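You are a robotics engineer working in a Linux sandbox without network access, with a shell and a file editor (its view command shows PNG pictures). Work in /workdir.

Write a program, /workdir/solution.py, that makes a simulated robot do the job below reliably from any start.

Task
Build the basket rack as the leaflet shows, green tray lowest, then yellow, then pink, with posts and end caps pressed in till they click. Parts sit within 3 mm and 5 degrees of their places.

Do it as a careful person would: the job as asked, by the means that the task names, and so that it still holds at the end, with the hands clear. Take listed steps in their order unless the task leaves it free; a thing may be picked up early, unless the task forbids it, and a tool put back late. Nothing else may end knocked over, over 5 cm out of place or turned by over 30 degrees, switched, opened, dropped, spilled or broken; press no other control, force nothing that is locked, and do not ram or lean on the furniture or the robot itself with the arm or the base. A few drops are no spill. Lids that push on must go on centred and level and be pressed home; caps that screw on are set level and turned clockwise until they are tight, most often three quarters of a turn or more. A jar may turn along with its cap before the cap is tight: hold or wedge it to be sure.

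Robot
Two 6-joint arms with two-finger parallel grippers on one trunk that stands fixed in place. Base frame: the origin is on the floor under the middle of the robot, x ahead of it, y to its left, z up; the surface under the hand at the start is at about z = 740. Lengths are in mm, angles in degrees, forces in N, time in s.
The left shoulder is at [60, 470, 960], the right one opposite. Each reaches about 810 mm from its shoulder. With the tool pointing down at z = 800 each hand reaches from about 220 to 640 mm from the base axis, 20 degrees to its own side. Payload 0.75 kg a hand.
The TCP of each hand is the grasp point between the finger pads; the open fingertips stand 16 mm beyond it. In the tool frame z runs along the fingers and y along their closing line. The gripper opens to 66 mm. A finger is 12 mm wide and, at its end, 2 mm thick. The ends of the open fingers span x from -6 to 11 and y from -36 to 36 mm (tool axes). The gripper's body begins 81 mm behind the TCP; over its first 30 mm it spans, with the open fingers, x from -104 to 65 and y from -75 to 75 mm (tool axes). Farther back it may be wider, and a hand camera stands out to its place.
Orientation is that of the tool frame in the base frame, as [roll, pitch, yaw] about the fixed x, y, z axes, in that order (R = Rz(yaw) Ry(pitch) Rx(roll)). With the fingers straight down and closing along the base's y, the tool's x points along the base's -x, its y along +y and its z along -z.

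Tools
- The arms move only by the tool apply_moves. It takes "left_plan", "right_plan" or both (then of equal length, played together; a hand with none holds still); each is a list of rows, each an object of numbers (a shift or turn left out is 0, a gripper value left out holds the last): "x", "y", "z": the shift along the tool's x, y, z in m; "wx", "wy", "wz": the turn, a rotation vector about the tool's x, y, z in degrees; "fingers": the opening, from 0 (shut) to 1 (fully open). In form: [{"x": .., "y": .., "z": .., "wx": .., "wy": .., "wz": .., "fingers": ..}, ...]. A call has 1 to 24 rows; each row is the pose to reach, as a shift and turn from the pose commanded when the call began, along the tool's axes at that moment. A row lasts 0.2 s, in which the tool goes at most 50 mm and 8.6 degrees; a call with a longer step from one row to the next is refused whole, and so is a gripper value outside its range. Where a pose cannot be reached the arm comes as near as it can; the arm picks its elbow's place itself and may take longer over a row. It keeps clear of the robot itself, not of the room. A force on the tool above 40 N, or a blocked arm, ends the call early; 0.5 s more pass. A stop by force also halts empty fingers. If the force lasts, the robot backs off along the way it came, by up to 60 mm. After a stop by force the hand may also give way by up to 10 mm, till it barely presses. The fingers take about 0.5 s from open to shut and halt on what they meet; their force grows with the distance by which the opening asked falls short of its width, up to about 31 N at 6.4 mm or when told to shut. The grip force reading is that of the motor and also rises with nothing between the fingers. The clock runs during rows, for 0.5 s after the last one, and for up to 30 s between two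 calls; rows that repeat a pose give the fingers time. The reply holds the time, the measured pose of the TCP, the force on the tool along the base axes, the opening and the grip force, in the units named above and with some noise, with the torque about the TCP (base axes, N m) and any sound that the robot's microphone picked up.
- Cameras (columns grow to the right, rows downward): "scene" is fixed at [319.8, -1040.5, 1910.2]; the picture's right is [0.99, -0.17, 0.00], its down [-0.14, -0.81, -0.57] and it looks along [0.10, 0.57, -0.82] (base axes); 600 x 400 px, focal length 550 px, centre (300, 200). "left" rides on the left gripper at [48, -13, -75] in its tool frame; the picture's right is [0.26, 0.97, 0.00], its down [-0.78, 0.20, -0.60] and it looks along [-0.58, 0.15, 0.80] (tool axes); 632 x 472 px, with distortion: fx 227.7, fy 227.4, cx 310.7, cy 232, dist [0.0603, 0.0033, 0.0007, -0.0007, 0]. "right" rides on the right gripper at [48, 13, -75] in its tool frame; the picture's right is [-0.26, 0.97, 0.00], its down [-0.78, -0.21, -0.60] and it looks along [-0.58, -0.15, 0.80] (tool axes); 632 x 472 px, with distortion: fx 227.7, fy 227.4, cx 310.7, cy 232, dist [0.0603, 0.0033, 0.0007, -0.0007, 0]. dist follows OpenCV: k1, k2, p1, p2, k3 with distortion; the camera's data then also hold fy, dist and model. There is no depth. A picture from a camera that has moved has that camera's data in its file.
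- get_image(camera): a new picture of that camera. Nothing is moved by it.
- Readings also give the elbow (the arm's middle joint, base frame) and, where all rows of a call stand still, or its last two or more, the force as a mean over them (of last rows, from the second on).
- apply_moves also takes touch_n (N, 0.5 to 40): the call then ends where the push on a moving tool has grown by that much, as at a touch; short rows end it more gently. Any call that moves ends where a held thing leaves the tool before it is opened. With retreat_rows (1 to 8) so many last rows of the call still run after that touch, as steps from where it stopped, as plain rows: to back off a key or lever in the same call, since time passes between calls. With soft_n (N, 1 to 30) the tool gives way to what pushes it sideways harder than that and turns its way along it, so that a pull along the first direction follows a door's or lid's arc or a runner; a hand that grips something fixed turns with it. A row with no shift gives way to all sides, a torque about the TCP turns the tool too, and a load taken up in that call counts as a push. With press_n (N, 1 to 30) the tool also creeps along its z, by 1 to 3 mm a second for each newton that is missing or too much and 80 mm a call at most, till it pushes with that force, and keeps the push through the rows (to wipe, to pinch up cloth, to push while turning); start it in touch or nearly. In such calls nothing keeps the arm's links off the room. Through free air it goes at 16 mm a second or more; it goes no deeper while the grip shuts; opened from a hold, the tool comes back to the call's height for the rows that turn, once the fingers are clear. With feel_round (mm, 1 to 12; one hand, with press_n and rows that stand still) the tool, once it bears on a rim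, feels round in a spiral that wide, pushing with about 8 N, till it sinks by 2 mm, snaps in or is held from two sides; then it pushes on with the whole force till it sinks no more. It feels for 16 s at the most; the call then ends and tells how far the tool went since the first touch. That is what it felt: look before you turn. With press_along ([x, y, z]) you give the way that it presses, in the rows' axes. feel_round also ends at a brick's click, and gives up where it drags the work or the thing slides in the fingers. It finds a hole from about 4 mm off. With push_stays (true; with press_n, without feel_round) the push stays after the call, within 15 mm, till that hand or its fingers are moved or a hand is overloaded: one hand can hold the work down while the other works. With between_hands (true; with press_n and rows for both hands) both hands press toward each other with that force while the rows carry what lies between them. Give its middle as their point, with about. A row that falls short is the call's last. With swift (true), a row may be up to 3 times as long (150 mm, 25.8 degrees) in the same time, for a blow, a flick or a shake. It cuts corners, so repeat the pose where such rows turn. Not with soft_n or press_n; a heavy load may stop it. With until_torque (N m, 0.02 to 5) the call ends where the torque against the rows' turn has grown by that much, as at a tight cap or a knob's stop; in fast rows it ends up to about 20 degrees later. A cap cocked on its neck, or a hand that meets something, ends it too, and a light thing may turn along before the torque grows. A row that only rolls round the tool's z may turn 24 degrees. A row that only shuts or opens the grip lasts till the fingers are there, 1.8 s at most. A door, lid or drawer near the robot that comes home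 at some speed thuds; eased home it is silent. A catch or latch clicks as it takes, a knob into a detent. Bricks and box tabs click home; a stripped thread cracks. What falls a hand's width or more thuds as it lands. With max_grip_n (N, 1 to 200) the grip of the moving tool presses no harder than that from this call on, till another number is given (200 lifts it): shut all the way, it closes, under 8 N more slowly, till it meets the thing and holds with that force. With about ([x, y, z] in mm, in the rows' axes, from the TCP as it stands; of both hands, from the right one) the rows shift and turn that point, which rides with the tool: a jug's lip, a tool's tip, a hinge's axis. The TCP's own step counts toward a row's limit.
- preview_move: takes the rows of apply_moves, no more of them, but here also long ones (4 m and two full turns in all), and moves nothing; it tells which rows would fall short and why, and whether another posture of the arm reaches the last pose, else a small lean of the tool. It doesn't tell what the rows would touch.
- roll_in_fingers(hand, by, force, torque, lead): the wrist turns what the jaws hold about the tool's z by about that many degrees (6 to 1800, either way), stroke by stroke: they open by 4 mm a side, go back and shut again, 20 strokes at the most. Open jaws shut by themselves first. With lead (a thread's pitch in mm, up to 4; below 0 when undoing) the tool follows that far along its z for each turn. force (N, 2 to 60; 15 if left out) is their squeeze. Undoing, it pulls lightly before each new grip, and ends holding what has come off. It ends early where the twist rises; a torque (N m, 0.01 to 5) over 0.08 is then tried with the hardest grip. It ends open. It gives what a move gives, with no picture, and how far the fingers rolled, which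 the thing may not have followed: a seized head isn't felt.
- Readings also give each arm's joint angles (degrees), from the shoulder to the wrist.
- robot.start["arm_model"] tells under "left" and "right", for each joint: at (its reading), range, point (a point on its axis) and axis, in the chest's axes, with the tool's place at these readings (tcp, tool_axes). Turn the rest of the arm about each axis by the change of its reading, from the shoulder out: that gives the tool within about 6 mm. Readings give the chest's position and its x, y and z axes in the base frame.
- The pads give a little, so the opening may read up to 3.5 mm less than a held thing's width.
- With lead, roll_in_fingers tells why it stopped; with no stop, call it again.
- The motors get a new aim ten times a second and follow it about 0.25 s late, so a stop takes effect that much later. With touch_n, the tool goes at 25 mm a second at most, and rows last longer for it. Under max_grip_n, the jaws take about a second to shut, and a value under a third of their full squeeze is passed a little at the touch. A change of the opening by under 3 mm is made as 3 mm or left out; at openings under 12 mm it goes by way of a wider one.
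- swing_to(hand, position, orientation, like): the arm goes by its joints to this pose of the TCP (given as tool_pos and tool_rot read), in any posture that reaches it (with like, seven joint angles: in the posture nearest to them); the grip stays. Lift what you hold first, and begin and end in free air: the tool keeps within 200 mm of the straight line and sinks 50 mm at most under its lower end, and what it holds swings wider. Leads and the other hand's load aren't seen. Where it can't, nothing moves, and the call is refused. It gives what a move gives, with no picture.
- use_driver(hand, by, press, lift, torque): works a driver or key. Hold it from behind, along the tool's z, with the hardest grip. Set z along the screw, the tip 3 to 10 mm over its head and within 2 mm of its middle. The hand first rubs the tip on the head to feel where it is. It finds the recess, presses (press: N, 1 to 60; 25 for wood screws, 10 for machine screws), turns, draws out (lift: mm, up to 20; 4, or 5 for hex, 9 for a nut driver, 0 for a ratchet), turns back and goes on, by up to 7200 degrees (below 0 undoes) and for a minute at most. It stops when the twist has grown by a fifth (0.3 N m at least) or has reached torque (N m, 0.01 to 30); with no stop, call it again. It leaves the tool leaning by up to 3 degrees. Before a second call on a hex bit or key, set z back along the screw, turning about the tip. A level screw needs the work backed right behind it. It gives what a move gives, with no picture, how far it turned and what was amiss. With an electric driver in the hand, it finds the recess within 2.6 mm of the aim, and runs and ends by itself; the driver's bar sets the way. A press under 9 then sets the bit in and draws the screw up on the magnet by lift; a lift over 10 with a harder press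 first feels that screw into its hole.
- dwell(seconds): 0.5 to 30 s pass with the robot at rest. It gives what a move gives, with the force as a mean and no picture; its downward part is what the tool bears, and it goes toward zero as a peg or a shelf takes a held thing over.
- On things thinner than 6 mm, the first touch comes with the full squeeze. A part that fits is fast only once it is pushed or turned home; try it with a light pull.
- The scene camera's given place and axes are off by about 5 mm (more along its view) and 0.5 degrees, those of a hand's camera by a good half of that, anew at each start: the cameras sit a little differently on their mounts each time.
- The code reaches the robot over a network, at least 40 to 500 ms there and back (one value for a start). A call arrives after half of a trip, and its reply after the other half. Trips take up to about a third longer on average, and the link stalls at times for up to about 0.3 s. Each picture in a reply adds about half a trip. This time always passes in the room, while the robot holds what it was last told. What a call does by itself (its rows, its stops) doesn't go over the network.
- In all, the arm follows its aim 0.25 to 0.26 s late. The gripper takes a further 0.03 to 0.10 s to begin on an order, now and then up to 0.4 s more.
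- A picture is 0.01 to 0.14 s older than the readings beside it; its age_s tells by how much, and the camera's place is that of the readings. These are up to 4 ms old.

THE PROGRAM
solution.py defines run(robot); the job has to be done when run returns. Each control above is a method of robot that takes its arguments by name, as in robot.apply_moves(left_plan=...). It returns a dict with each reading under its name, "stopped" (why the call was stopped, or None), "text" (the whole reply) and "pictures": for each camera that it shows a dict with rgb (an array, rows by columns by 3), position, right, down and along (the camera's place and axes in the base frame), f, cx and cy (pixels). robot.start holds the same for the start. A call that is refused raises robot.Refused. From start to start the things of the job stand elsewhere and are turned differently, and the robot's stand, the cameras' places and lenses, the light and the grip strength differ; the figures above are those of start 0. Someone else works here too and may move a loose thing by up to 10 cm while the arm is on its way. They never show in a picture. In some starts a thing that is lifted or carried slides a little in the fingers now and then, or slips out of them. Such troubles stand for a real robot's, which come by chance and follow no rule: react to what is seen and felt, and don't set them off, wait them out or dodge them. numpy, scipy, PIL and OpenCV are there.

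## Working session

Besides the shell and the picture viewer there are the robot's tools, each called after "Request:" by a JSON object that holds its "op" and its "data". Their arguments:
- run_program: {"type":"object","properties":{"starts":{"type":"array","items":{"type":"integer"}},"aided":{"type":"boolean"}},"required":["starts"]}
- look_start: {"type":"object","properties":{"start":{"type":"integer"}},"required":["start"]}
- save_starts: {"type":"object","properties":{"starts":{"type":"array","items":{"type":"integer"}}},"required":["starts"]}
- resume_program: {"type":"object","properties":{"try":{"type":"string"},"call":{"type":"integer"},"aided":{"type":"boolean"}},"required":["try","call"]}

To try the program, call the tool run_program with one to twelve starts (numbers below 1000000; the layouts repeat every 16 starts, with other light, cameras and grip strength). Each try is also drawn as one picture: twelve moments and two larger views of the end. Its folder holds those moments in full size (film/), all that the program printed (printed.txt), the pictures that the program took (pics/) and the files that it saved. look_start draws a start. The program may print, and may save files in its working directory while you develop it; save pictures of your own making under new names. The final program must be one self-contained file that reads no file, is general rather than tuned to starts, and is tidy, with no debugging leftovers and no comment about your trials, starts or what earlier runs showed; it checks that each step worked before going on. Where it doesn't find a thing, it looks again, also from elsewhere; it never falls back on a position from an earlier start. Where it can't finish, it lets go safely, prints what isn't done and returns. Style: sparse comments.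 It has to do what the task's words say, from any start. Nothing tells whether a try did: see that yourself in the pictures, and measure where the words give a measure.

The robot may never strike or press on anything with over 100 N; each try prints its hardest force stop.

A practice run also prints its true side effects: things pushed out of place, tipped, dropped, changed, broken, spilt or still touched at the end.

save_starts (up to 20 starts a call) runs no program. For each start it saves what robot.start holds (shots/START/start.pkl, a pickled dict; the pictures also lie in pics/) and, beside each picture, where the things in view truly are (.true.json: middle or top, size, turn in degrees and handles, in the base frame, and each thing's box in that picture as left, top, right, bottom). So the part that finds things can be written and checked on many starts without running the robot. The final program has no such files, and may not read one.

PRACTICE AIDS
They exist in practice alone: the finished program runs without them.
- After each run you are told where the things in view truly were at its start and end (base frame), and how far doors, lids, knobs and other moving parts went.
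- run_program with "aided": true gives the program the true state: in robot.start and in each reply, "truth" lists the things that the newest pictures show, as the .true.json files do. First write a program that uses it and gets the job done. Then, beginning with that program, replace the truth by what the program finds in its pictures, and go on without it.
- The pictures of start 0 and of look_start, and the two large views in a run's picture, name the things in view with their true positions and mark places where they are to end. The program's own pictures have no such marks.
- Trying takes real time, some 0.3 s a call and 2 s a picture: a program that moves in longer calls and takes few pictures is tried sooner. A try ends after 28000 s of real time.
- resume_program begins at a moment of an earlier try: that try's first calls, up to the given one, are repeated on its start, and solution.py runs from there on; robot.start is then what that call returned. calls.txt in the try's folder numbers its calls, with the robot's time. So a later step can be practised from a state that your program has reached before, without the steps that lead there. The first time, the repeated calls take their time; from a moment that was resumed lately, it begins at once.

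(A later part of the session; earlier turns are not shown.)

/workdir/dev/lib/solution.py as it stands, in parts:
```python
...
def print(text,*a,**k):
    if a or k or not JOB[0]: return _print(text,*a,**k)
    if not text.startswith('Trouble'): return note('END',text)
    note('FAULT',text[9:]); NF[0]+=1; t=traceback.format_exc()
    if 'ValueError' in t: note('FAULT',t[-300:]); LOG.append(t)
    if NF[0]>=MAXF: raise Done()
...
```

View /workdir/v/a.png

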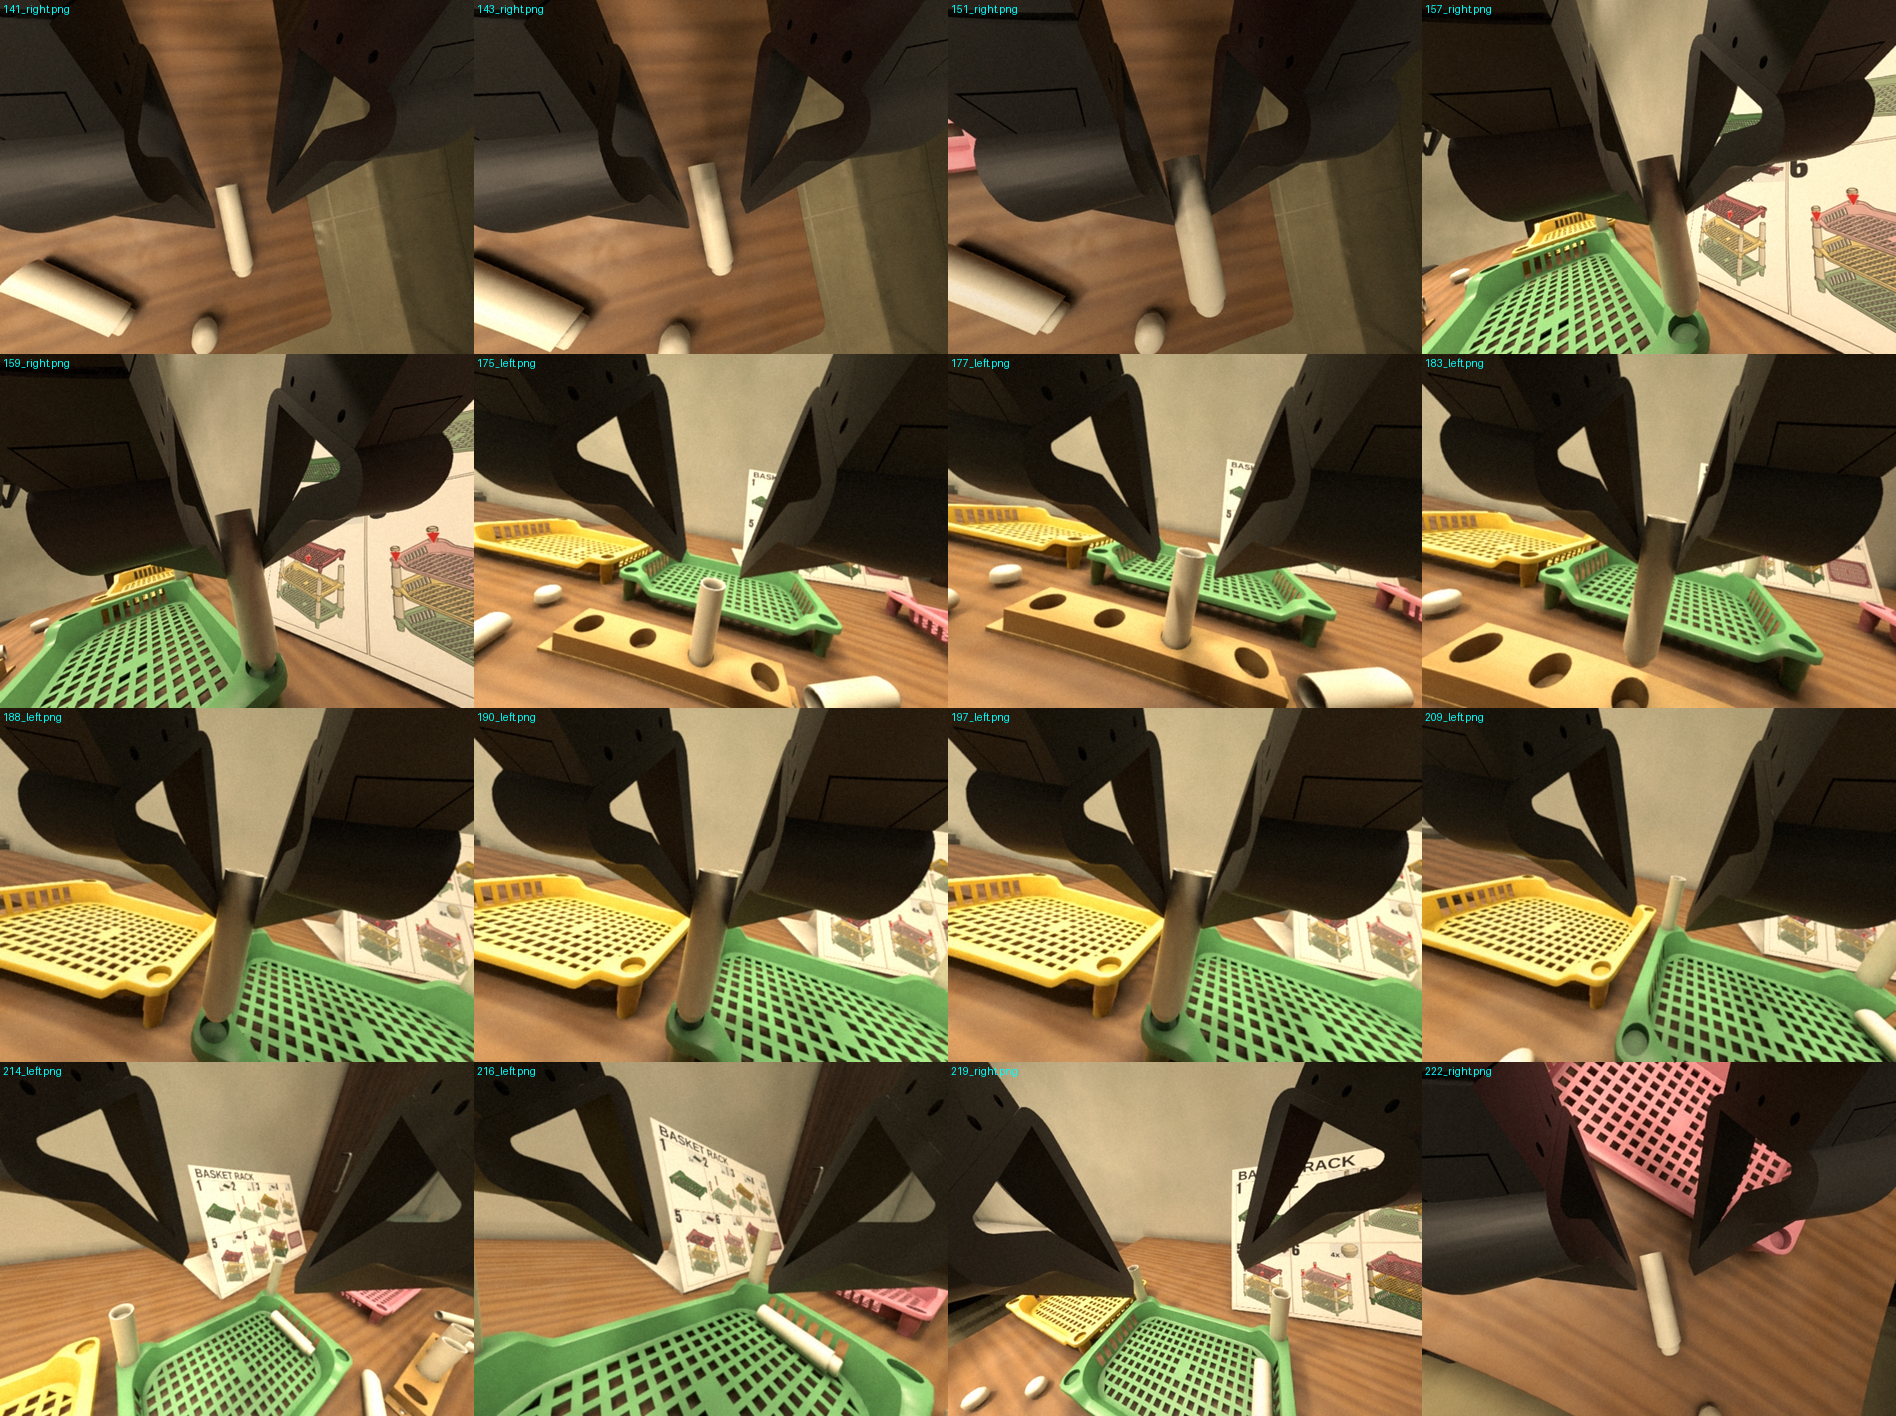

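```bash
cd /workdir && cat dev/world.py
```

```text
'# What to do next'
COLOURS=('green','yellow','pink'); DECK=slab(np.zeros(3),np.eye(3),[-100,0,700],[264,720,136],-10)
def rect_gap(t,P,half=(140,88)):
    u,v=local(t,P[...,0],P[...,1]); return np.hypot(np.maximum(abs(u)-half[0],0),np.maximum(abs(v)-half[1],0))
def rect_edge(t,half=(140,88)): return block([-half[0],-half[1]],half,15)@Rz(t[2])[:2,:2].T+t[:2]
def over(x,a,scale): return max(0,(x-a)/scale)**2
def spans(P): return np.array([np.hypot(*(P[...,:2]-SH[h][:2]).T) for h in SH])
def fitting(trays,n,k):
    p,R=trays[COLOURS[n]]; return Part('cap' if n==2 else 'post',p+R@SOCKETS[k]-UP*SPIGOT,UP)
class World:
    """What is known of the things on the table, and the choice of the next move."""
    def __init__(s,arms):
        s.arms=arms; s.trays={}; s.loose=[]; s.seated=set(); s.top=0; s.holders=[]; s.leaflet=None; s.edges=None; s.site=None; s.drags=0
    @property
    def rack(s): return plan_of(*s.trays[COLOURS[s.top]])
    @property
    def kind(s): return 'cap' if s.top==2 else 'post'
    def socket(s,k): p,R=s.trays[COLOURS[s.top]]; return p+R@SOCKETS[k]
    def fitted(s): return [fitting(s.trays,n,k) for n,k in s.seated]
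    def vacant(s): return [k for k in range(4) if (s.top,k) not in s.seated]
    def lodger(s,k): return next((p for p in s.loose if p.a[2]>.9 and np.linalg.norm(p.o-s.socket(k))<12),None)
    def place_tray(s,colour,p,R):
        n=COLOURS.index(colour); s.trays[colour]=p,R
        if n<=s.top:
            for i in range(s.top+1):
                if i!=n: s.trays[COLOURS[i]]=flat(plan_of(p,R),p[2]+(i-n)*TIER)
    def room(s,skip=(),tiers=0,extra=()):
        """The things in the way; with tiers, as they will be when the rack has so many trays and their posts."""
        S=[DECK,*extra]+[slab(*flat(t),[0,0,12],[100,17,12]) for t in s.holders]+[slab(*flat(t),[0,0,1],[115,17,1]) for t in s.holders]
        if s.leaflet is not None:
            p,R=flat(s.leaflet); S+=[slab(p,R@Ry(26),[20,0,148],[20,212,152],-8),slab(p,R,[130,0,60],[75,212,60],-8)]
        trays,seated=s.trays,s.seated
        if tiers: trays={**trays,**{COLOURS[n]:flat(s.site,TABLE+n*TIER) for n in range(tiers)}}; seated=[(n,k) for n in range(min(tiers,2)) for k in range(4)]
        S+=[slab(p,R,c,half) for colour,(p,R) in trays.items() if colour not in skip for c,half in TRAY]
        S+=[solid_of(fitting(trays,n,k)) for n,k in seated if COLOURS[n] not in skip]
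        S+=[solid_of(p) for p in s.loose if p not in skip and not (tiers>1 and p.kind=='post' and (p.a[2]>.7 or COLOURS[2] in skip))]
        return Room(S)
    def fixed_gap(s,t):
        """Room between a tray at t and the holders, the leaflet and the table's edges."""
        E=rect_edge(t); near,right,left=s.edges
        gaps=[rect_gap(h,E,(115,17)).min() for h in s.holders]+[E[:,0].min()-near,near+680-E[:,0].max(),E[:,1].min()-right+8,left-E[:,1].max()+8]
        if s.leaflet is not None: gaps.append(rect_gap(s.leaflet+np.r_[Rz(s.leaflet[2])[:2,0]*100,0],E,(100,212)).min()-8)
        return min(gaps)
    def part_gap(s,t,part): return rect_gap(t,part.o+part.a*np.linspace(0,part.long,5)[:,None]).min()-11
    def tray_gap(s,t,other): return rect_gap(t,np.vstack([rect_edge(other),other[:2]])).min()
    def site_cost(s,t):
        p,R=flat(t); rims=spans(p+np.array([[-135,0,0],[135,0,0]])@R.T).min(1)
        cost=sum(over(d,680,25)+over(d,708,5) for d in spans(p+SOCKETS@R.T).min(0))+sum(over(d,630,30) for d in rims)+over(-s.fixed_gap(t),-45,25)+over(t[1]+450,s.edges[2],10)
        cost+=sum(2.5*(g<8)+.4*(g<45) for g in (s.part_gap(t,part) for part in s.loose))
        return cost+sum(2*(s.tray_gap(t,plan_of(*s.trays[c]))<15) for c in COLOURS[1:])
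    def choose_site(s):
        sites=[np.array([x,y,-90.]) for x in np.arange(460,700,10) for y in np.arange(-160,120,10)]
        s.site=min((t for t in sites if s.fixed_gap(t)>12),key=s.site_cost,default=s.rack)
    def misplaced(s):
        """Whether the green tray is still bare and worth moving to the site."""
        return not s.seated and s.drags<6 and s.site_cost(s.rack)>s.site_cost(s.site)+3
    def plan_fetch(s,parts,sockets):
        """Cheapest way to take one of the parts straight to one of the sockets: cost, arm, part, grip."""
        ranks=sorted((p for p in s.loose if p.kind==s.kind),key=lambda p:p.c[1]); best=12,None; room=s.room(); seats={}
        def onward(arm,held):
            key=arm.h,held.o.round().tobytes(),held.a.round(2).tobytes()
            if key not in seats: seats[key]=s.plan_socket(arm,held,sockets,room)[0]
            return seats[key]
        for part in parts:
            for arm in s.arms:
                leftish=(ranks.index(part)+.5)/len(ranks); bias=2*(1-leftish if arm.h=='left' else leftish)
                if np.hypot(*(part.c-SH[arm.h])[:2])>790: continue
                cost,g=plan_grip(arm,s.room([part]),part,lambda held:onward(arm,held),best[0]-bias)
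                if g: best=cost+bias,(arm,part,g)
        return best[1]
    def plan_socket(s,arm,held,sockets,room):
        for k in sockets:
            if not held.vague and np.hypot(*(s.socket(k)-SH[arm.h])[:2])<790:
                cost,R,q=plan_seat(arm,room,held,s.socket(k))
                if R is not None: return cost+blindness(arm,held),(k,R,q)
        return np.inf,None
    def in_reach(s,arm,k):
        """Whether the arm gets to a socket with a grip that it can take on the table."""
        part=Part(s.kind,s.socket(k),UP); grips=[g for _,g,_ in grip_styles(part) if g['r'][0]==1 and g['lean']<60 and not g['flip']]
        return any(s.plan_socket(arm,held_as(part,g),[k],s.room())[0]<9 for g in grips)
    def far_first(s):
        return sorted(s.vacant(),key=lambda k:-spans(s.socket(k)).min())
    def hemmed_in(s):
        """Parts that no hand could take once the rack stands."""
        return [p for p in s.loose if s.part_gap(s.site,p)<130 and not any(plan_grip(arm,s.room([p],3),p,limit=5)[1] for arm in s.arms)]
    def plan_lay(s,arm,held,taker,skip=()):
        """A clear spot to lay a held part down where the arm taker, if any, can take it well: cost, tool pose, part."""
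        near,right,left=s.edges; room=s.room(skip); later=s.room(skip,3); spots=[]
        for x in np.arange(near+50,near+400,15):
            for y in np.arange(right+80,left-60,20):
                c=np.array([x,y,TABLE+11]); far=max(np.hypot(*(c-SH[a.h])[:2]) for a in (arm,taker or arm)); close=np.hypot(*(c-SH[arm.h])[:2])
                gap=min(room.gap(c[None],80),rect_gap(s.site,c)-50,x-near)
                if far<680 and gap>28: spots.append((over(far,480,100)+over(-close,-380,80)+over(-gap,-80,30),len(spots),c))
        best=np.inf,None; down=np.cross(held.a,[0,1,0]); down=unit(down*np.sign(down[2]))
        for cost,_,c in sorted(spots)[:40]:
            if cost>=best[0]: break
            if held.kind=='cap' and held.a[2]<0: ways=[(R,Part('cap',c-UP*11,UP)) for R in turns(held,UP)[::2]]
            else:
                axes=[Rz(az)[:,0] for az in range(0,360,20)]; own=np.column_stack([held.a,down,np.cross(held.a,down)])
                ways=[(np.column_stack([a,-UP,np.cross(a,-UP)])@own.T,Part(held.kind,c-a*held.long/2,a)) for a in axes]
            for R,part in ways:
                p=part.o-R@held.o; p[2]=max(p[2],TABLE+1.5-(jaws(21)@R[2]).min()); Q=[arm.solve(t,R) for t in (p,p+UP*60)]
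                if any(q is None for q in Q) or np.ptp(Q,axis=0).max()>45: continue
                skin=skin_of(part.kind,part.o,part.a); gap=min(room.gap(skin,40),skin[:,0].min()-near)
                total=cost+strain(Q[0])+arm.regret(p,R)+squeeze(gap-14)+squeeze(room.hand(arm.h,p,R,34)-4)
                if total<best[0] and not taker: best=total,(p,R,part)
                elif total<best[0]:
                    more,g=plan_grip(taker,later,part,limit=min(4,best[0]-total))
                    if g: best=total+more,(p,R,part)
        return best
    def plan_relay(s,parts,taker=None):
        """Cheapest way to lay one of the parts down in a better place: arm, part, grip, taker."""
        best=20,None
        for part in parts:
            for arm in s.arms:
                to=taker or arm; lays={}
                def onward(held):
                    key=round(np.degrees(np.arccos(held.a[2]))),held.a[0]>0
                    if key not in lays: lays[key]=s.plan_lay(arm,held,to,[part])[0]
                    return lays[key]
                if np.hypot(*(part.c-SH[arm.h])[:2])>790: continue
                cost,g=plan_grip(arm,s.room([part]),part,onward,best[0])
                if g: best=cost,(arm,part,g,to)
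        return best[1]
    def plan_nudge(s,parts):
        """Cheapest push with shut fingers that gets one of the parts out of a corner."""
        near,right,left=s.edges; pushes=[]
        for part in parts:
            if part.kind=='post' and abs(part.a[2])>.7: continue
            room=s.room([part]); skin=skin_of(part.kind,part.o,part.a)*[1,1,0]+UP*(part.c[2]+3)
            space=lambda c:sum(room.gap(c+tube(r,[6],16))>0 for r in range(14,50,5))
            for d,at in push_points(part):
                for stroke in range(15,140,15):
                    x,y,_=part.c+d*(stroke+60)
                    if room.gap(skin+d*stroke)<min(0,room.gap(skin))-2 or x<near or not right<y<left or spans(part.c+d*stroke).min()>700: break
                    gain=space(part.c+d*stroke)
                    if gain>space(part.c)+1: pushes.append((stroke/70+.7*(8-gain),len(pushes),part,room,d*stroke,at))
        return s.plan_push(pushes)
    def plan_shove(s,point,span):
        """Cheapest lengthwise push on the rack's foot that brings a point within span of a shoulder."""
        p,R=flat(s.rack); built=COLOURS[:s.top+1]; others=[plan_of(*s.trays[c]) for c in COLOURS[s.top+1:]]; room=s.room(built); pushes=[]
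        gap=lambda t:min([s.fixed_gap(t)+8]+[s.tray_gap(t,o) for o in others]+[s.part_gap(t,part) for part in s.loose])
        excess=lambda shift:over(spans(point+shift).min(),span,12)
        for d in (R[:,0],-R[:,0]):
            for stroke in range(30,150,15):
                if gap(plan_of(p+d*stroke,R))<min(2,gap(s.rack)): break
                if excess(d*stroke)<excess(0)-2: pushes.append((stroke/70+excess(d*stroke),len(pushes),built[-1],room,d*stroke,p-d*140+UP*42))
        return s.plan_push(pushes)
    def plan_push(s,pushes):
        """Picks from pushes, given as (cost, number, thing, room without it, stroke, place to push on), the cheapest that an arm can make: arm, thing, way, tool axes."""
        best=np.inf,None; whole=s.room(); turns=[toolR(az,lean,roll) for az in range(0,360,30) for lean in (5,25,43,56) for roll in (0,60,-60,120,-120)]
        for cost,_,thing,room,stroke,at in sorted(pushes):
            if cost>=best[0]: break
            for arm,R in product(s.arms,turns):
                way=push_way(R,at,stroke)
                if arm.solve(way[2],R) is None or whole.hand(arm.h,way[2],R,0)<-1.5: continue
                Q=[arm.solve(p,R) for p in way]
                if any(q is None for q in Q) or np.ptp(Q,axis=0).max()>50: continue
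                gap=min([whole.hand(arm.h,p,R,0) for p in way[:3]]+[room.hand(arm.h,p,R,0) for p in [*np.linspace(way[2],way[3],7),way[4]]])
                total=cost+squeeze(gap)+max(map(strain,Q))+arm.regret(way[2],R)
                if total<best[0]: best=total,(arm,thing,way,R)
        return best[1]
    def perch(s,colour): return flat(s.site,TABLE+COLOURS.index(colour)*TIER+32)
    def plan_carry(s,colour,goal,start=None,room=None,limit=12):
        """Cheapest way to take a tray to a goal: cost, (arm, grip, goal)."""
        start=start or s.trays[colour]; room=room or s.room([colour]); best=limit,None
        grips=[(1+.4*(abs(lean)>20),RimGrip(side,lean,LOCK)) for side in (0,180) for lean in (20,-20,35,-35)]
        if max(start[0][2],goal[0][2])<TABLE+5:
            grips+=[(.3+abs(along)/100+abs(lean)/100,RimGrip(side,lean,8,along)) for side in (0,90,180,270) for lean in (5,-5,30,-30) for along in (0,40,-40)]
            grips+=[(tilt/18+abs(along)/100,RimGrip(side,lean,tilt,along)) for side in (90,270) for lean in (5,-5) for tilt in (28,45) for along in (0,40,-40)]
        options=[]
        for arm in s.arms:
            for extra,grip in grips:
                for end in (goal,(goal[0],goal[1]@Rz(180))):
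                    turn=np.linalg.norm(to_rv(start[1].T@end[1]))
                    if turn<(100 if grip.drag else 150): options.append((extra+turn/90,len(options),arm,grip,end))
        for cost,_,arm,grip,end in sorted(options):
            for pose in (start,end):
                if cost<best[0]: cost+=rim_cost(arm,room,grip,pose)
            if cost<best[0]: cost+=haul(arm,room,grip,start,end)[0]
            if cost<best[0]: best=cost,(arm,grip,end)
        return best
    def plan_shift(s,colour):
        """A move of a tray to a clear place from which it can be lifted onto the rack."""
        now=plan_of(*s.trays[colour]); others=[plan_of(*s.trays[c]) for c in COLOURS if c!=colour]+[s.site]; goals=[]
        square=now[2]-(now[2]+180)%180+90
        for yaw in {now[2],square,(now[2]+square)/2}:
            for dx in range(-240,121,15):
                for dy in range(-240,241,15):
                    t=np.array([now[0]+dx,now[1]+dy,yaw]); p,R=flat(t); rim=spans(p+np.array([[-135,0,0],[135,0,0]])@R.T).min()
                    cost=np.hypot(dx,dy)/150+abs(yaw-square)/60+over(rim,560,40)+over(-rim,-400,40)
                    if cost>8 or np.hypot(dx,dy)<30: continue
                    gap=min(s.fixed_gap(t),*(s.tray_gap(t,o)-4 for o in others))
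                    if gap>2: gap=min([gap]+[s.part_gap(t,part) for part in s.loose])
                    if gap>2: goals.append((cost+over(-gap,-35,16),len(goals),t))
        best=np.inf,None; tried=[]; later=s.room([colour],COLOURS.index(colour))
        for cost,_,t in sorted(goals):
            if cost+2>=best[0] or len(tried)>14: break
            if any(np.abs(t-o).max()<25 for o in tried): continue
            tried.append(t); then,onward=s.plan_carry(colour,s.perch(colour),flat(t),later)
            first,move=s.plan_carry(colour,flat(t)) if onward else (0,None)
            if move and cost+first+then<best[0]: best=cost+first+then,move
        return best[1]
    def next_move(s):
        """The next thing to do, as the name of a Job method and its arguments."""
        if s.site is None: s.choose_site()
        if s.misplaced():
            for colour in COLOURS[1:]:
                if s.tray_gap(s.site,plan_of(*s.trays[colour]))<10:
                    move=s.plan_shift(colour)
                    if move: return 'take_tray',colour,*move
            move=s.plan_relay([p for p in s.loose if s.part_gap(s.site,p)<6])
            if move: return 'relay',*move
            move=s.plan_carry('green',flat(s.site))[1]; s.drags+=1
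            if move: return 'take_tray','green',*move
        s.site=s.rack; order=s.far_first(); parts=[p for p in s.loose if p.kind==s.kind]; urgent=s.hemmed_in() if s.top<2 else []
        first=[p for p in urgent if p in parts]; remote=[]
        def rescue():
            move=s.plan_relay(urgent)
            if move: return 'relay',*move
            move=s.plan_nudge([p for p in urgent if s.part_gap(s.site,p)<12])
            return move and ('nudge',*move)
        for k in order:
            move=s.lodger(k) and s.plan_fetch([s.lodger(k)],[k])
            if move: return 'fetch',*move,k
        for k in order:
            move=s.plan_fetch(first,[k])
            if not move and len(order)-order.index(k)<=2:
                saving=rescue()
                if saving: return saving
            move=move or s.plan_fetch(parts,[k])
            if move: return 'fetch',*move,k
            taker=min(s.arms,key=lambda a:np.linalg.norm(s.socket(k)-SH[a.h]))
            if s.in_reach(taker,k): move=s.plan_relay(parts,taker)
            else: remote.append(k)
            if move: return 'relay',*move
        for k in remote:
            move=s.plan_shove(s.socket(k),700)
            if move: return 'shove',*move
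        if order: move=s.plan_nudge(parts); return move and ('nudge',*move)
        saving=rescue()
        if saving: return saving
        colour=COLOURS[s.top+1]; move=s.plan_carry(colour,s.perch(colour))[1] or s.plan_shift(colour)
        if move: return 'take_tray',colour,*move
        p,R=flat(s.rack); move=s.plan_shove(p+R[:,0]*135*np.sign(R[:,0]@(s.trays[colour][0]-p)),620)
        return move and ('shove',*move)
```

```bash
cd /workdir && cat dev/find.py dev/core.py
```

```text
'# Maps of the table'
MAPX,MAPY=np.meshgrid(np.arange(200,1000,2.),np.arange(-880,560,2.),indexing='ij')
def top_map(views,z,names,X=MAPX,Y=MAPY,behind_trays=False):
    """The named colours as the views show them on the plane at height z, and how well each cell was seen."""
    S=0; W=0; P=np.stack([X,Y,0*X+z],-1).astype(np.float32); ch=[KINDS.index(n) for n in names]
    for v in views:
        d=P-v.p.astype(np.float32); c=d@v.R.astype(np.float32); u=v.pix(c).astype(np.float32); r=np.linalg.norm(d,axis=2)
        shown=v.open*(v.kinds[...,:3].max(2)<128) if behind_trays else v.open
        w=cv2.remap(shown,u[...,0],u[...,1],cv2.INTER_NEAREST)*(c[...,2]>30)*ramp(-d[...,2]/r,.4,.8)*(200/r)**2
        S=S+cv2.remap(np.ascontiguousarray(v.kinds[...,ch]),u[...,0],u[...,1],cv2.INTER_LINEAR).reshape(*X.shape,-1)*w[...,None]/255; W=W+w
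    return np.moveaxis(S/(W[...,None]+.02),-1,0).astype(np.float32),W

def box(a,b,du=0): return lambda u,v:(abs(u-du)<=a)&(abs(v)<=b)
def disc(r): return lambda u,v:np.hypot(u,v)<=r
def match(M,inner,outer,size,angles=(0,),against=1,step=2):
    """How well a shape fits at each cell of a map, and at which turn."""
    X,Y=np.meshgrid(*[np.arange(-(size//step),size//step+1)*step]*2,indexing='ij'); S=[]
    for t in np.radians(angles):
        u,v=X*np.cos(t)+Y*np.sin(t),Y*np.cos(t)-X*np.sin(t); i=inner(u,v); o=outer(u,v)&~i
        S.append(cv2.filter2D(M,-1,(i/i.sum()-against*o/o.sum()).astype(np.float32),borderType=cv2.BORDER_CONSTANT))
    return np.max(S,0),np.asarray(angles)[np.argmax(S,0)]
def peak(S,A,X,Y):
    k=np.unravel_index(S.argmax(),S.shape); return S[k],np.array([X[k],Y[k],A[k]],float)
def rough_tray(views,colour,z=TABLE):
    X,Y=MAPX[::2,::2],MAPY[::2,::2]; M=top_map(views,z+18,[colour],X,Y)[0][0]
    return peak(*match(M,box(138,86),box(156,104),190,np.arange(0,180,4),.7,4),X,Y)
def furniture(views):
    """The table's near, right and left edges, the leaflet's foot and the two holders."""
    wood,white=top_map(views,TABLE+2,['wood','white'])[0]; x,y=MAPX[:,0],MAPY[0]
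    step=lambda f:np.convolve(f,np.r_[np.ones(10),-np.ones(10)],'same')[10:-10]
    near=x[10:][step(wood[x<450][:,abs(y+150)<400].mean(1)).argmax()]; s=step(wood[(x>near+10)&(x<near+150)].mean(0)); y=y[10:-10]
    edges=near,y[y<-500][s[y<-500].argmax()],y[y>200][s[y>200].argmin()]
    white=white*(MAPX>near+200)
    score,leaflet=peak(*match(white[::2,::2],box(6,210,6),box(14,222,-2),226,np.arange(-40,41,2),1,4),MAPX[::2,::2],MAPY[::2,::2])
    tan=top_map(views,TABLE+24,['tan'])[0][0]*(MAPX>near)*(MAPY>edges[1])*(MAPY<edges[2]); holders=[]
    bar=lambda u,v:box(100,17)(u,v)&(np.hypot(u%55-27.5,v)>12)
    S,A=match(tan,bar,box(110,27),116,np.arange(80,101,1))
    for _ in range(2):
        s,t=peak(S,A,MAPX,MAPY); holders.append(t); S[box(215,60)(*local(t,MAPX,MAPY))]=0
    return edges,leaflet if score>.4 else None,holders
def seen_in(views,c,n=5):
    """The views that show a point best."""
    out=[]
    for v in views:
        d=(c-v.p)@v.R; u=np.round(v.pix(d)).astype(int)
        if d[2]>30 and ((u>12)&(u<v.size-12)).all() and v.open[u[1],u[0]]: out.append((np.linalg.norm(d)**2/(v.p[2]-c[2]+1e-6),len(out),v))
    return [v for d,_,v in sorted(out) if d>0][:n]
class Part:
    """A post or a cap; good tells how well its pose fits the pictures."""
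    def __init__(s,kind,o,a,good=1,vague=False):
        s.kind,s.good,s.vague=kind,good,vague; s.o,s.a=np.array(o,float),unit(a); s.shape,s.long=(POST,85.1) if kind=='post' else (CAP,21.)
    @property
    def c(s): return s.o+s.a*s.long/2
    def refit(s,views,sig=(3,3,1),tilt=3,reach=(6,4,3,2),floor=0):
        V=seen_in(views,s.c+s.a*s.long*.3*(s.a[2]>.7))
        if not V: return Part(s.kind,s.o,s.a,0)
        if s.kind=='post' and s.a[2]>.7: floor=s.o[2]+28
        f=fit_round(s.shape,s.o,s.a,[(v,v.p,v.R) for v in V],sig,tilt,s.long/2,reach,floor)
        return Part(s.kind,f['o'],f['a'],f['good'])
    def settle(s,views,wide=False,trust=0):
        """The best fit of a lying post, either way round, from starts along and beside it."""
        along,beside=((0,7,-7,14,-14),(0,9,-9)) if wide else ((0,7,-7),(0,))
        starts=[s.a*d+np.cross(s.a,UP)*e for d in along for e in beside]
        return max((Part(s.kind,p.o+d,p.a).refit(views,(3,3,1.5),3+3*wide) for p in (s,s.turned()) for d in starts),key=lambda p:p.good+trust*(p.a@s.a>0))
    def tumble(s,views,trust=0):
        """The best fit of a cap among all the ways in which it can rest."""
        away=unit((s.c-views[-1].p)*[1,1,0]); axes=[UP,-UP]+[Rz(az)@Ry(-22*(az%30>0))[:,0] for az in range(0,360,15)]
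        rough=[Part('cap',s.c+away*d-a*10.5,a).refit(views,(3,3,1.5),8,(6,4,3)) for a in axes for d in (0,4,-4)]
        fits=[p.refit(views,(1,1,1),8,(3,2,2)) for p in sorted(rough,key=lambda p:-p.good)[:12]]
        return max([s]+fits,key=lambda p:p.good+trust*(p.a@s.a>.9)+.03*(p is s)).level()
    def level(s):
        a=UP*np.sign(s.a[2])
        return Part('cap',s.c-a*s.long/2,a,s.good) if s.kind=='cap' and abs(s.a[2])>.85 else s
    def turned(s): return Part(s.kind,s.o+s.a*s.long,-s.a,s.good)
    def covers(s,X,Y,r):
        t=np.clip((X-s.c[0])*s.a[0]+(Y-s.c[1])*s.a[1],-s.long/2+6,s.long/2-6); return np.hypot(X-s.c[0]-t*s.a[0],Y-s.c[1]-t*s.a[1])<r
def best_fit(starts,views,enough=.75):
    """The best of the fits from these starts; the first is taken if it is good enough."""
    first=starts[0].refit(views,(3,3,1.5),3)
    if first.good>enough: return first
    return max([first]+[p.refit(views,(4,4,4),10).refit(views,(2,2,2),5,(3,2)) for p in starts[1:]],key=lambda p:p.good-.05*(p is not first))
def find_parts(views,free,upright,z,tumbled):
    """Posts and caps on a floor at height z; if tumbled, also in the poses that a fall leaves them in."""
    i,j=np.nonzero(free); part=np.s_[max(0,i.min()-30):i.max()+30,max(0,j.min()-30):j.max()+30]; X,Y,free,upright=(M[part] for M in (MAPX,MAPY,free,upright)); parts=[]
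    pale=top_map(views,z+87,['pale'],X,Y)[0][0]; low=top_map(views,z+60,['pale'],X,Y)[0][0]
    S,A=match(pale,disc(9),lambda u,v:(np.hypot(u,v)>13)&disc(19)(u,v),20,against=.7); S*=free*upright*ramp(cv2.blur(low,(5,5)),.15,.4)
    while S.max()>.55:
        s,t=peak(S,A,X,Y); S[np.hypot(X-t[0],Y-t[1])<18]=0; p=Part('post',[t[0],t[1],z+3],UP).refit(views,(3,3,2),1)
        if s+p.good>1.25 and p.good>.45: parts.append(p)
    if tumbled:
        for view in views:
            for p in parts: view.hide(p.shape,p.o,p.a)
    white=top_map(views,z+11,['white'],X,Y,tumbled and z==TABLE)[0][0]
    S,A=match(white,box(41,8),lambda u,v:box(50,17)(u,v)&~box(44,12)(u,v),54,np.arange(0,180,5),.6); S*=free
    while S.max()>.5-.15*tumbled:
        s,t=peak(S,A,X,Y); S[np.hypot(X-t[0],Y-t[1])<12]=0
        if white[box(41,8)(*local(t,X,Y))].mean()<.7-.2*tumbled: continue
        axes=[Rz(t[2])@Ry(slope)[:,0] for slope in (0,14,-14,28,-28)[:5 if tumbled else 1]]
        p=best_fit([Part('post',np.r_[t[:2],z+10.5+40*abs(a[2])]-42.5*a,a) for a in axes],views)
        p=p.settle(views)
        if p.good>.3+.1*tumbled: parts.append(p); white[p.covers(X,Y,13)]=0; S[p.covers(X,Y,17)]=0
    S,A=match(white,disc(9),lambda u,v:(np.hypot(u,v)>14)&disc(20)(u,v),20); S*=free
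    while S.max()>.5:
        s,t=peak(S,A,X,Y); S[np.hypot(X-t[0],Y-t[1])<18]=0
        p=Part('cap',[t[0],t[1],z],UP).refit(views,(3,3,1.5),3)
        if tumbled: p=p.tumble(views,.05)
        if s+p.good>1.1 and p.good>.5*tumbled: parts.append(p)
    return parts

'# Moving the arms'
MOUNT={'right':(np.array([48.,13,-74]),rv([-25.68,-33.37,100.8])),'left':(np.array([48.2,-12.8,-74.6]),rv([-31.16,-23.98,72.47]))}
'# Spread of the calibrated errors: joint zeros (6), camera place and turn (6), base place and tilt (5), link lengths (2), bending (2).'
PRIOR=np.array([1.5,.7,.7,3,3,2, 2.5,2.5,2.5, .3,.3,.3, 6,6,3, .3,.3, 1.5,1, .1,.1])
STIFF=np.array([210,210,220,60,70,40.]); PLAY=np.array([.07,.07,.15,.2,.2,.25])
def grav(q):
    """The torques of the arm's own weight on its joints, in N m."""
    angles=np.radians([q[1]+A1,q[1]+q[2],q[3],q[4]]); s,c=np.sin(angles),np.cos(angles)
    elbow=3.76*s[1]+.63*(s[1]*c[3]+c[1]*c[2]*s[3])
    return np.array([0,6.47*s[0]+elbow,elbow,-.63*s[1]*s[2]*s[3],.63*(s[1]*c[2]*c[3]+c[1]*s[3]),0])
def fkx(h,q,x):
    """Where the tool truly is at the joint readings q, given the calibrated errors."""
    g=grav(q); q=q+x[:6]; q[1:3]+=x[19:21]*(g[1:3]-[8,3.5])
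    A=rv([x[15],x[16],0])@Rz(q[0]); e=SH[h]+x[12:15]+A@Ry(q[1]+A1)[:,2]*(L1+x[17]); B=A@Ry(q[1]+q[2]); w=e+B[:,2]*(L2+x[18])
    R=B@Rz(q[3])@Ry(q[4])@Rz(q[5]); return w+R[:,2]*L3,R
def within(q,m=3): return bool((q>LO+m).all() and (q<HI-m).all())
def strain(q):
    """Cost of a posture that is near the end of the reach, a straight wrist or a joint's end."""
    span=np.sqrt(L1**2+L2**2+2*L1*L2*np.cos(np.radians(q[2]-A1))); up=lambda x,a,b:min(1,max(0,(x-a)/(b-a)))
    return 3*up(span,555,596)**2+3*up(q[4],38,11)**2+up(abs(q[3]),80,170)+up(abs(q[5]),120,170)+up(q[2],120,155)
def joint_step(h,q,dp,dR,damping=1e-5):
    A=jac(h,q)*np.array([1,1,1,.2,.2,.2])[:,None]
    return np.linalg.solve(A.T@A+damping*np.eye(6),A.T@np.r_[np.degrees(dp/1000),.2*to_rv(dR)])
def sag(q):
    """How far the soft joints droop under the arm's weight, and how far friction holds them back."""
    g=grav(q); return g*[0,.16,.135,.8,.6,0],np.array([.2,.098*abs(g[1])+.02,.42,.22,.04,.33])
class Arm:
    """One arm, commanded by its joints. It keeps its last command and its calibrated errors."""
    def __init__(s,bot,h):
        s.b=bot; s.h=h; s.x=np.zeros(len(PRIOR)); s.wood=None; s.bias=np.zeros(6); s.gain=.3; s.mishaps=[]; s.qc=s.q-sag(s.q)[0]
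    @property
    def q(s):
        """The joints' readings, refined by the finer reading of the tool's pose."""
        r=s.b.last; q=joints(r,s.h); p,R=fk(s.h,q)
        return q+joint_step(s.h,q,r[s.h+'_tool_pos']-p,rpy(r[s.h+'_tool_rot'])@R.T,1e-3)
    @property
    def width(s): return s.b.last[s.h+'_gripper_width']
    def regret(s,p,R):
        """Cost of a pose like those at which something has gone wrong."""
        return sum(1.5*(np.trace(R.T@Rf)>2.75)+.4 for pf,Rf in s.mishaps if np.linalg.norm(p-pf)<35)
    def pose(s): return fkx(s.h,s.q,s.x)
    def eye(s,x=None):
        x=s.x if x is None else x; CP,CR=MOUNT[s.h]; return CP+x[6:9],rv(x[9:12])@CR
    def place(s,v,x=None):
        """Sets the true poses of the tool and the camera for a picture."""
        x=s.x if x is None else x; CP,CR=MOUNT[s.h]; p0,R0=fk(s.h,v.q); p1,R1=fkx(s.h,v.q,x); read=v.R0@CR.T
        p,R=v.p0-read@CP+p1-p0,R1@R0.T@read; pc,Rc=s.eye(x); v.tool=p,R; v.p,v.R=p+R@pc,R@Rc
    def look(s): return View(s.b.call('get_image',camera=s.h)['pictures'][s.h],s)
    def solve(s,p,R):
        """Joint readings for a true pose, to about 2 mm, or None where the arm works badly."""
        p=p-s.x[12:15]; w=p-R[:,2]*L3-SH[s.h]
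        if not 200**2<w@w<REACH**2: return None
        q=ik(s.h,p,R)-s.x[:6]
        if within(q,6) and q[2]<155 and min(q[4],q[4]+s.x[4])>11 and q[4]<(100 if abs(q[5])>110 else 118): return q
    def trace(s,poses,step=15):
        """Joint readings along straight lines through the poses."""
        Q=[s.solve(*poses[0])]
        for (p0,R0),(p1,R1) in zip(poses,poses[1:]):
            w=to_rv(R0.T@R1); n=int(max(np.linalg.norm(p1-p0)/step,np.linalg.norm(w)*3/step))+1
            for i in range(1,n+1):
                q=s.solve(p0+(p1-p0)*i/n,R0@rv(w*i/n))
                if q is None or Q[-1] is None or np.abs(q-Q[-1]).max()>25: return None
                Q.append(q)
        return Q
    def exact(s,p,R,q,n=4):
        for _ in range(n):
            p1,R1=fkx(s.h,q,s.x); q=q+joint_step(s.h,q,p-p1,R@R1.T)
        return q
    def send(s,qs,fingers=None):
        h=s.h; fine=[]; q0=s.qc
        for q in qs:
            step=np.abs([jac(h,q0+(q-q0)*t)@(q-q0) for t in (0,.25,.5,.75,1)]).reshape(5,2,3)
            n=int(max(np.abs(q-q0).max()/10,*np.linalg.norm(step,axis=2).max(0)/[2.3,7.5]))+1
            fine+=[q0+(q-q0)*(i+1)/n for i in range(n)]; q0=q
        if not all(within(q,0) for q in fine): raise Fault('a joint would pass its end')
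        for k in range(0,len(fine),24):
            p0,R0=fk(h,s.qc); rows=[]
            for q in fine[k:k+24]:
                p,R=fk(h,q); row=dict(zip(('x','y','z','wx','wy','wz'),map(float,np.r_[R0.T@(p-p0)/1000,to_rv(R0.T@R)])))
                if fingers is not None: row['fingers']=float(fingers)
                rows.append(row)
            r=s.b.call('apply_moves',**{h+'_plan':rows}); s.qc=q
            if r['stopped'] or 'out of reach' in r['text']:
                s.resync(); raise Fault(r['stopped'] or 'out of reach')
    def resync(s):
        """After a stop, gives the arm a known command where it stands."""
        s.qc=s.q; qc=s.q-sag(s.q)[0]; p,R=fk(s.h,qc); like=np.insert(qc*SG[s.h],2,0)
        with suppress(Fault):
            r=s.b.call('swing_to',hand=s.h,position=p.tolist(),orientation=to_rpy(R).tolist(),like=like.tolist())
            s.qc=s.q if r['stopped'] else qc
    def follow(s,Q,fingers=None,free=True):
        """Moves the joints, making up for their sag and friction; in free air it learns from what is left."""
        anchor=s.q; aims=[]
        for q in Q:
            anchor=np.clip(anchor,q-PLAY,q+PLAY); droop,friction=sag(q); aims.append(q-droop-s.bias+friction*(q-anchor)/PLAY)
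        s.send(aims+aims[-1:],fingers)
        if free: s.bias=np.clip(s.bias+s.gain*np.clip(s.q-Q[-1],-.7,.7),-1,1); s.gain=max(.2,s.gain/(1+s.gain))
    def path(s,poses,step=15,fingers=None,free=True):
        q=s.q; Q=[]
        for (p0,R0),(p1,R1) in zip([s.pose()]+poses,poses):
            w=to_rv(R0.T@R1); n=int(max(np.linalg.norm(p1-p0)/step,np.linalg.norm(w)/min(5,step/4)))+1
            for i in range(1,n+1):
                goal=p0+(p1-p0)*i/n; before,q=q,s.exact(goal,R0@rv(w*i/n),q); Q.append(q)
                if np.linalg.norm(fkx(s.h,q,s.x)[0]-goal)>1 or np.abs(q-before).max()>40: raise Fault('the way is out of reach')
        s.follow(Q,fingers,free)
    def line(s,p,R=None,step=15,fingers=None,free=True): s.path([(p,s.pose()[1] if R is None else R)],step,fingers,free)
    def nominal(s,q): p,R=fk(s.h,q+s.x[:6]); return p+s.x[12:15],R
    def servo(s,p,R,tol=1.2,n=4,step=15,fingers=None):
        for _ in range(n):
            s.line(p,R,step,fingers); e=s.pose()[0]-p
            if (np.abs(e)<tol).all(): break
        return e
    def lean(s,forces,q0):
        """Pushes with these forces in turn, on top of the command q0."""
        give=np.degrees(jac(s.h,s.q)[:3]/STIFF); s.send([q0+np.dot(f,give) for f in forces])
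    def grip(s,mm): s.follow([s.q]*2,min(1,mm/66),False)
class Bot:
    """The link to the robot. It keeps the latest readings and counts the clicks that hold."""
    def __init__(s,robot):
        s.r=robot; s.last=robot.start; s.snaps=0
        s.arm={h:Arm(s,h) for h in ('left','right')}
    def call(s,name,**arguments):
        try: r=getattr(s.r,name)(**arguments)
        except s.r.Refused as why: raise Fault(f'refused: {why}') from why
        if 'left_tool_pos' in r:
            s.last=r; s.snaps+=sum(line.count('snap')-line.count('pop') for line in r['text'].splitlines() if line.startswith('heard'))
        return r
    def calibrate(s,obs,trays):
        """Fits both arms' errors and the trays' plan poses to sightings: view, tray number, camera pose in that tray's frame."""
        n=len(PRIOR); arms=list(s.arm.values()); x=np.r_[arms[0].x,arms[1].x,np.ravel(trays)]
        def misfit(x):
            for v in {id(o[0]):o[0] for o in obs}.values():
                i=arms.index(s.arm[v.hand]); arms[i].place(v,x[i*n:i*n+n])
            E=[]
            for v,k,pc,Rc in obs:
                t=x[2*n+3*k:][:3]; T=Rz(t[2]); E.append(np.r_[v.p-T@pc-[t[0],t[1],TABLE],4*to_rv(v.R@(T@Rc).T)])
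            return np.array(E)
        P=np.diag(np.r_[.3/PRIOR,.3/PRIOR,np.full(3*len(trays),1e-3)]); x0=np.r_[np.zeros(2*n),np.ravel(trays)]
        for scale in (40,10,3,1.2):
            E=misfit(x); J=np.stack([(misfit(x+.01*e)-E)/.01 for e in np.eye(len(x))],-1); dx=0*x
            for _ in range(6):
                w=1/(1+(np.linalg.norm(E+J@dx,axis=1)/scale)**2)
                A=np.vstack([(J*w[:,None,None]).reshape(-1,len(x)),P]); dx=-np.linalg.lstsq(A,np.r_[(E*w[:,None]).ravel(),P@(x-x0)],rcond=None)[0]
            x=x+dx
        arms[0].x,arms[1].x=x[:n],x[n:2*n]
        note('misfit',len(obs),np.sort(np.linalg.norm(misfit(x),axis=1))[-4:]); return x[2*n:].reshape(-1,3)
```

```bash
cd /workdir && cmp solution.py dev/final_038.py && cat > dev/probe.py <<'E'
import numpy as np
def run(robot):
    r=robot.start
    print(r['text'][:1200])
    for c in ('left',):
        g=robot.get_image(camera=c)
        for t in g.get('truth',[]): print(c,{k:v for k,v in t.items() if k!='box'})
E
cp dev/probe.py solution.py; cat dev/mk.sh; ls runs | tail -40 | tr '\n' ' '; grep -l stands runs/*/notes.txt | wc -l; grep -h -B4 -A1 stands runs/03*/notes.txt | cut -c1-150 | head -120
```

```text
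#!/bin/bash
# mk.sh ['python overrides'] [RUN STATE_INDEX]
cd /workdir; cat dev/{base,kin,vis,grid,rev,core,find,plan,world,job,dbg}.py > solution.py; echo "$1" >> solution.py
if [ -n "$2" ]; then python3 - "$2" "$3" <<'Q'
import pickle,glob,sys,base64
d=pickle.load(open(glob.glob(f'/workdir/runs/{sys.argv[1]}*/states.pkl')[0],'rb'))[int(sys.argv[2])]
open('/workdir/solution.py','a').write(f"STATE={base64.b64encode(pickle.dumps(d))!r}\n"); print('resume at call',d['calls'])
Q
fi
python3 -m py_compile solution.py
031_start20 032_start18 032_start19 032_start21 032_start22 033_start23 033_start24 033_start25 033_start26 033_start27 034_start28 034_start29 034_start30 034_start31 034_start32 035_start33 035_start34 035_start35 035_start36 035_start37 036_start21 036_start24 036_start26 036_start36 037_start13 037_start14 037_start3 037_start9 038_start38 038_start39 038_start40 038_start41 038_start42 038_start43 039_start44 039_start45 039_start46 039_start47 039_start48 039_start49 9
89/30 grid green None
89/30 ring [-0.7 0.1 0.] 0.98 39
93/30 in [0.3 1. 1.] [0.3 1.2 -7.9] [-1.1 2.1 1.3]
95/30 press 8 [0.1 -0.2 -0.5] [-0.7 0.4 11.2]
99/31 stands [0.1 0.6 -5.3] [-1.5 0.6] 0.77
107/31 touch [0.5 -0.1 -7.3] [-1.1 -0.6 2.3]
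--
143/38 grid g 98 14 0 0.2
143/38 ring [-0.4 0.2 0.] 0.97 36
147/38 in [1.7 -0.5 4.5] [1.4 0.6 -6.4] [-0.3 -0.2 1.]
149/38 press 8 [0.2 0.5 -1.5] [-0.4 -0.3 11.6]
153/39 stands [0.1 0.3 -5.9] [-1.8 -0.4] 0.92
159/39 touch [0.9 -0.4 -4.5] [-0.3 -1.3 2.8]
165/39 press 24 [-6.7 -4.2 -2.3] [-3.4 1.9 29.2]
171/40 stands [0.2 0.6 -6.] [-1.6 -0.4] 0.9
177/40 touch [0.3 -0.2 -4.6] [-0.9 1.3 3.9]
--
203/45 grid g 125 12 17 0.1
203/45 ring [-0. -0.5 0.] 0.78 32
207/45 in [1.6 0.8 5.8] [-1.3 0.3 -5.8] [1.7 0.1 2.1]
209/45 press 8 [0.2 -0.3 -1.2] [0.1 -0.1 12.2]
213/46 stands [-0.6 0.2 -5.6] [-1.1 -1.9] 0.72
220/46 touch [0.2 0.1 -4.7] [-0.2 0.1 3.4]
--
242/51 grid g 49 2 3 0.4
242/51 ring [-0.2 -0.5 0.] 0.83 31
245/51 in [0.2 -1.1 2.6] [0.4 0. -5.6] [0.8 -0.5 1.8]
247/51 press 8 [-0.1 -0.1 -0.7] [1. 0.4 11.5]
251/52 stands [0.9 -0.2 -6.7] [0.1 -0.2] 0.81
258/52 touch [1. 0.7 -4.6] [-1.6 -1. 5.]
--
320/70 grid y 30 6 21 0.6
320/70 ring [-0.4 0.2 0.1] 0.98 60
322/70 in [-0.6 0.8 3.1] [0.1 -0.2 -5.3] [-0.8 1.1 1.6]
324/70 press 8 [0.7 0.2 -0.8] [0. 1.6 9.8]
328/71 stands [0.5 0.1 -5.8] [0.1 0.1] 0.97
335/71 touch [0.4 -0.2 -0.2] [-2.9 2.2 5.7]
--
360/76 grid y 79 13 9 0.1
360/76 ring [-0.1 0.2 0.] 0.97 32
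363/76 in [0.8 -0.5 4.2] [0.5 1.1 -5.4] [1.4 2.4 4.8]
365/76 press 8 [0.2 -0.2 -0.2] [-0.9 -2.8 11.3]
369/77 stands [-0.2 0.4 -6.5] [-0. 0.2] 0.83
376/77 touch [0.2 1.2 -4.6] [0.1 0.1 2.4]
--
402/82 grid y 72 9 1 0.2
402/82 ring [0. -0.9 0.1] 0.93 40
405/82 in [-0.1 0.8 5.4] [0.3 0.5 -5.4] [0.9 0.1 2.5]
407/82 press 8 [0.1 -0.3 -0.4] [-0.5 -0.2 11.1]
411/83 stands [-0.1 0.2 -5.6] [0.3 1.] 0.77
417/83 touch [1.8 1.1 -2.9] [-0.4 -0.1 3.2]
--
443/88 grid y 107 14 9 0.5
443/88 ring [0.1 -1.1 0.1] 0.78 42
445/88 in [0.4 0.7 4.3] [0. 1.2 -4.6] [1.5 0.2 1.8]
447/88 press 8 [0. -0.3 -1.7] [-0.5 0.6 10.6]
451/89 stands [0.2 0.1 -6.] [0.3 -0.6] 0.95
458/89 touch [1.1 0.9 -0.1] [0.8 -1.7 7.1]
--
108/35 grid green None
108/35 ring [-0. -0.7 0.1] 0.89 37
110/35 in [0.1 -0.2 3.7] [0.1 0.2 -4.9] [-4.9 -5.5 3.3]
112/35 press 8 [0.7 0.8 -0.4] [-2.4 -3.1 11.1]
116/36 stands [0.2 -0. -5.7] [1.4 -0.2] 0.87
124/36 touch [0.8 1.2 -1.9] [-1.1 -0.2 3.]
--
151/41 grid green None
151/41 ring [0.3 -0.1 0.] 0.97 30
153/41 in [-0.2 0.6 3.5] [-0.3 0.7 -5.4] [-0.6 0.8 1.3]
155/41 press 8 [0.4 -0.2 -0.5] [-1.4 -0.1 11.]
159/42 stands [0.3 1.2 -7.] [1.7 -0.5] 0.8
166/42 touch [1.1 0.1 -4.7] [-1.5 1.4 2.8]
--
192/47 grid g 104 17 1 0.2
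192/47 ring [-0.4 0.1 0.] 0.97 35
194/47 in [-1. 1. 2.9] [0.5 -0.6 -5.8] [-1.2 0. 1.2]
196/47 press 8 [0.4 -0. -0.5] [-1.5 -0.2 10.8]
200/48 stands [-0.1 0.1 -5.3] [-1.2 -0.3] 0.91
205/48 touch [0.9 -0.9 -5.9] [-0.8 0.1 3.]
--
230/53 grid g 73 2 11 0.1
230/53 ring [-0.3 -0.5 0.] 0.85 36
234/53 in [-2. -0.4 2.8] [1. 1.9 -3.1] [0.7 0.3 1.4]
236/53 press 8 [0.1 -0. -2.2] [-0.2 0.2 11.]
240/54 stands [0.6 0.3 -5.9] [-0.2 -0.9] 0.88
245/54 touch [1.4 0.8 -3.5] [0.8 -0.4 3.6]
--
308/73 grid yellow None
308/73 ring [-0.2 -0. 0.] 0.86 40
310/73 in [0.8 0.6 4.9] [0.4 0.8 -4.6] [0.4 1.3 2.1]
312/73 press 8 [0.1 -0. -0.5] [-2.2 -1.6 12.2]
316/74 stands [0.1 0.1 -6.3] [0.2 0.2] 0.91
323/74 touch [0.7 0.3 -3.] [2. 0.8 3.7]
--
351/79 grid y 47 1 21 13.0
351/79 ring [0.1 0.1 0.] 0.97 33
353/79 in [-0.3 -0.4 3.8] [0.6 -0.4 -5.1] [0.6 -0.3 2.4]
355/79 press 8 [0.3 0.3 -0.8] [-2.6 1.2 11.7]
359/80 stands [0.4 0.3 -6.3] [0.3 -0.2] 0.87
365/80 touch [1.2 -0.9 -5.1] [2.5 -0.9 3.4]
--
390/85 grid y 50 3 6 0.4
390/85 ring [-0.5 0.1 0.] 0.94 35
394/85 in [-1.1 1. 3.3] [0.9 -0.3 -5.2] [-0.7 0.3 1.8]
396/85 press 8 [0.7 0.4 -0.6] [-0.7 1.8 11.8]
400/86 stands [0.3 -0.6 -5.9] [0.7 0.5] 0.88
407/86 touch [1.6 0.6 -2.4] [0.4 1.2 4.5]
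--
458/95 grid yellow None
458/95 ring [0. 0. 0.] 0.0 0
460/95 in [-1.2 1.4 3.8] [-0.8 1.8 -3.5] [-3.6 -1.3 4.]
462/95 press 8 [0.3 0.2 -0.5] [-3.9 -1.4 13.2]
466/96 stands [-0.1 0. -4.6] [-0.1 0.3] 0.91
473/96 TEXT heard: snap
--
595/126 grid p 61 10 2 0.3
595/126 ring [0.1 -0.6 0.2] 0.98 45
599/126 in [1.6 -2.3 3.5] [1.6 -1.1 -4.1] [1.7 1. 2.2]
601/126 press 8 [-0.2 0.1 -1.1] [1.2 1.1 11.3]
605/127 stands [0.9 -0.8 -5.2] [3.1 -2.6] 0.77
```

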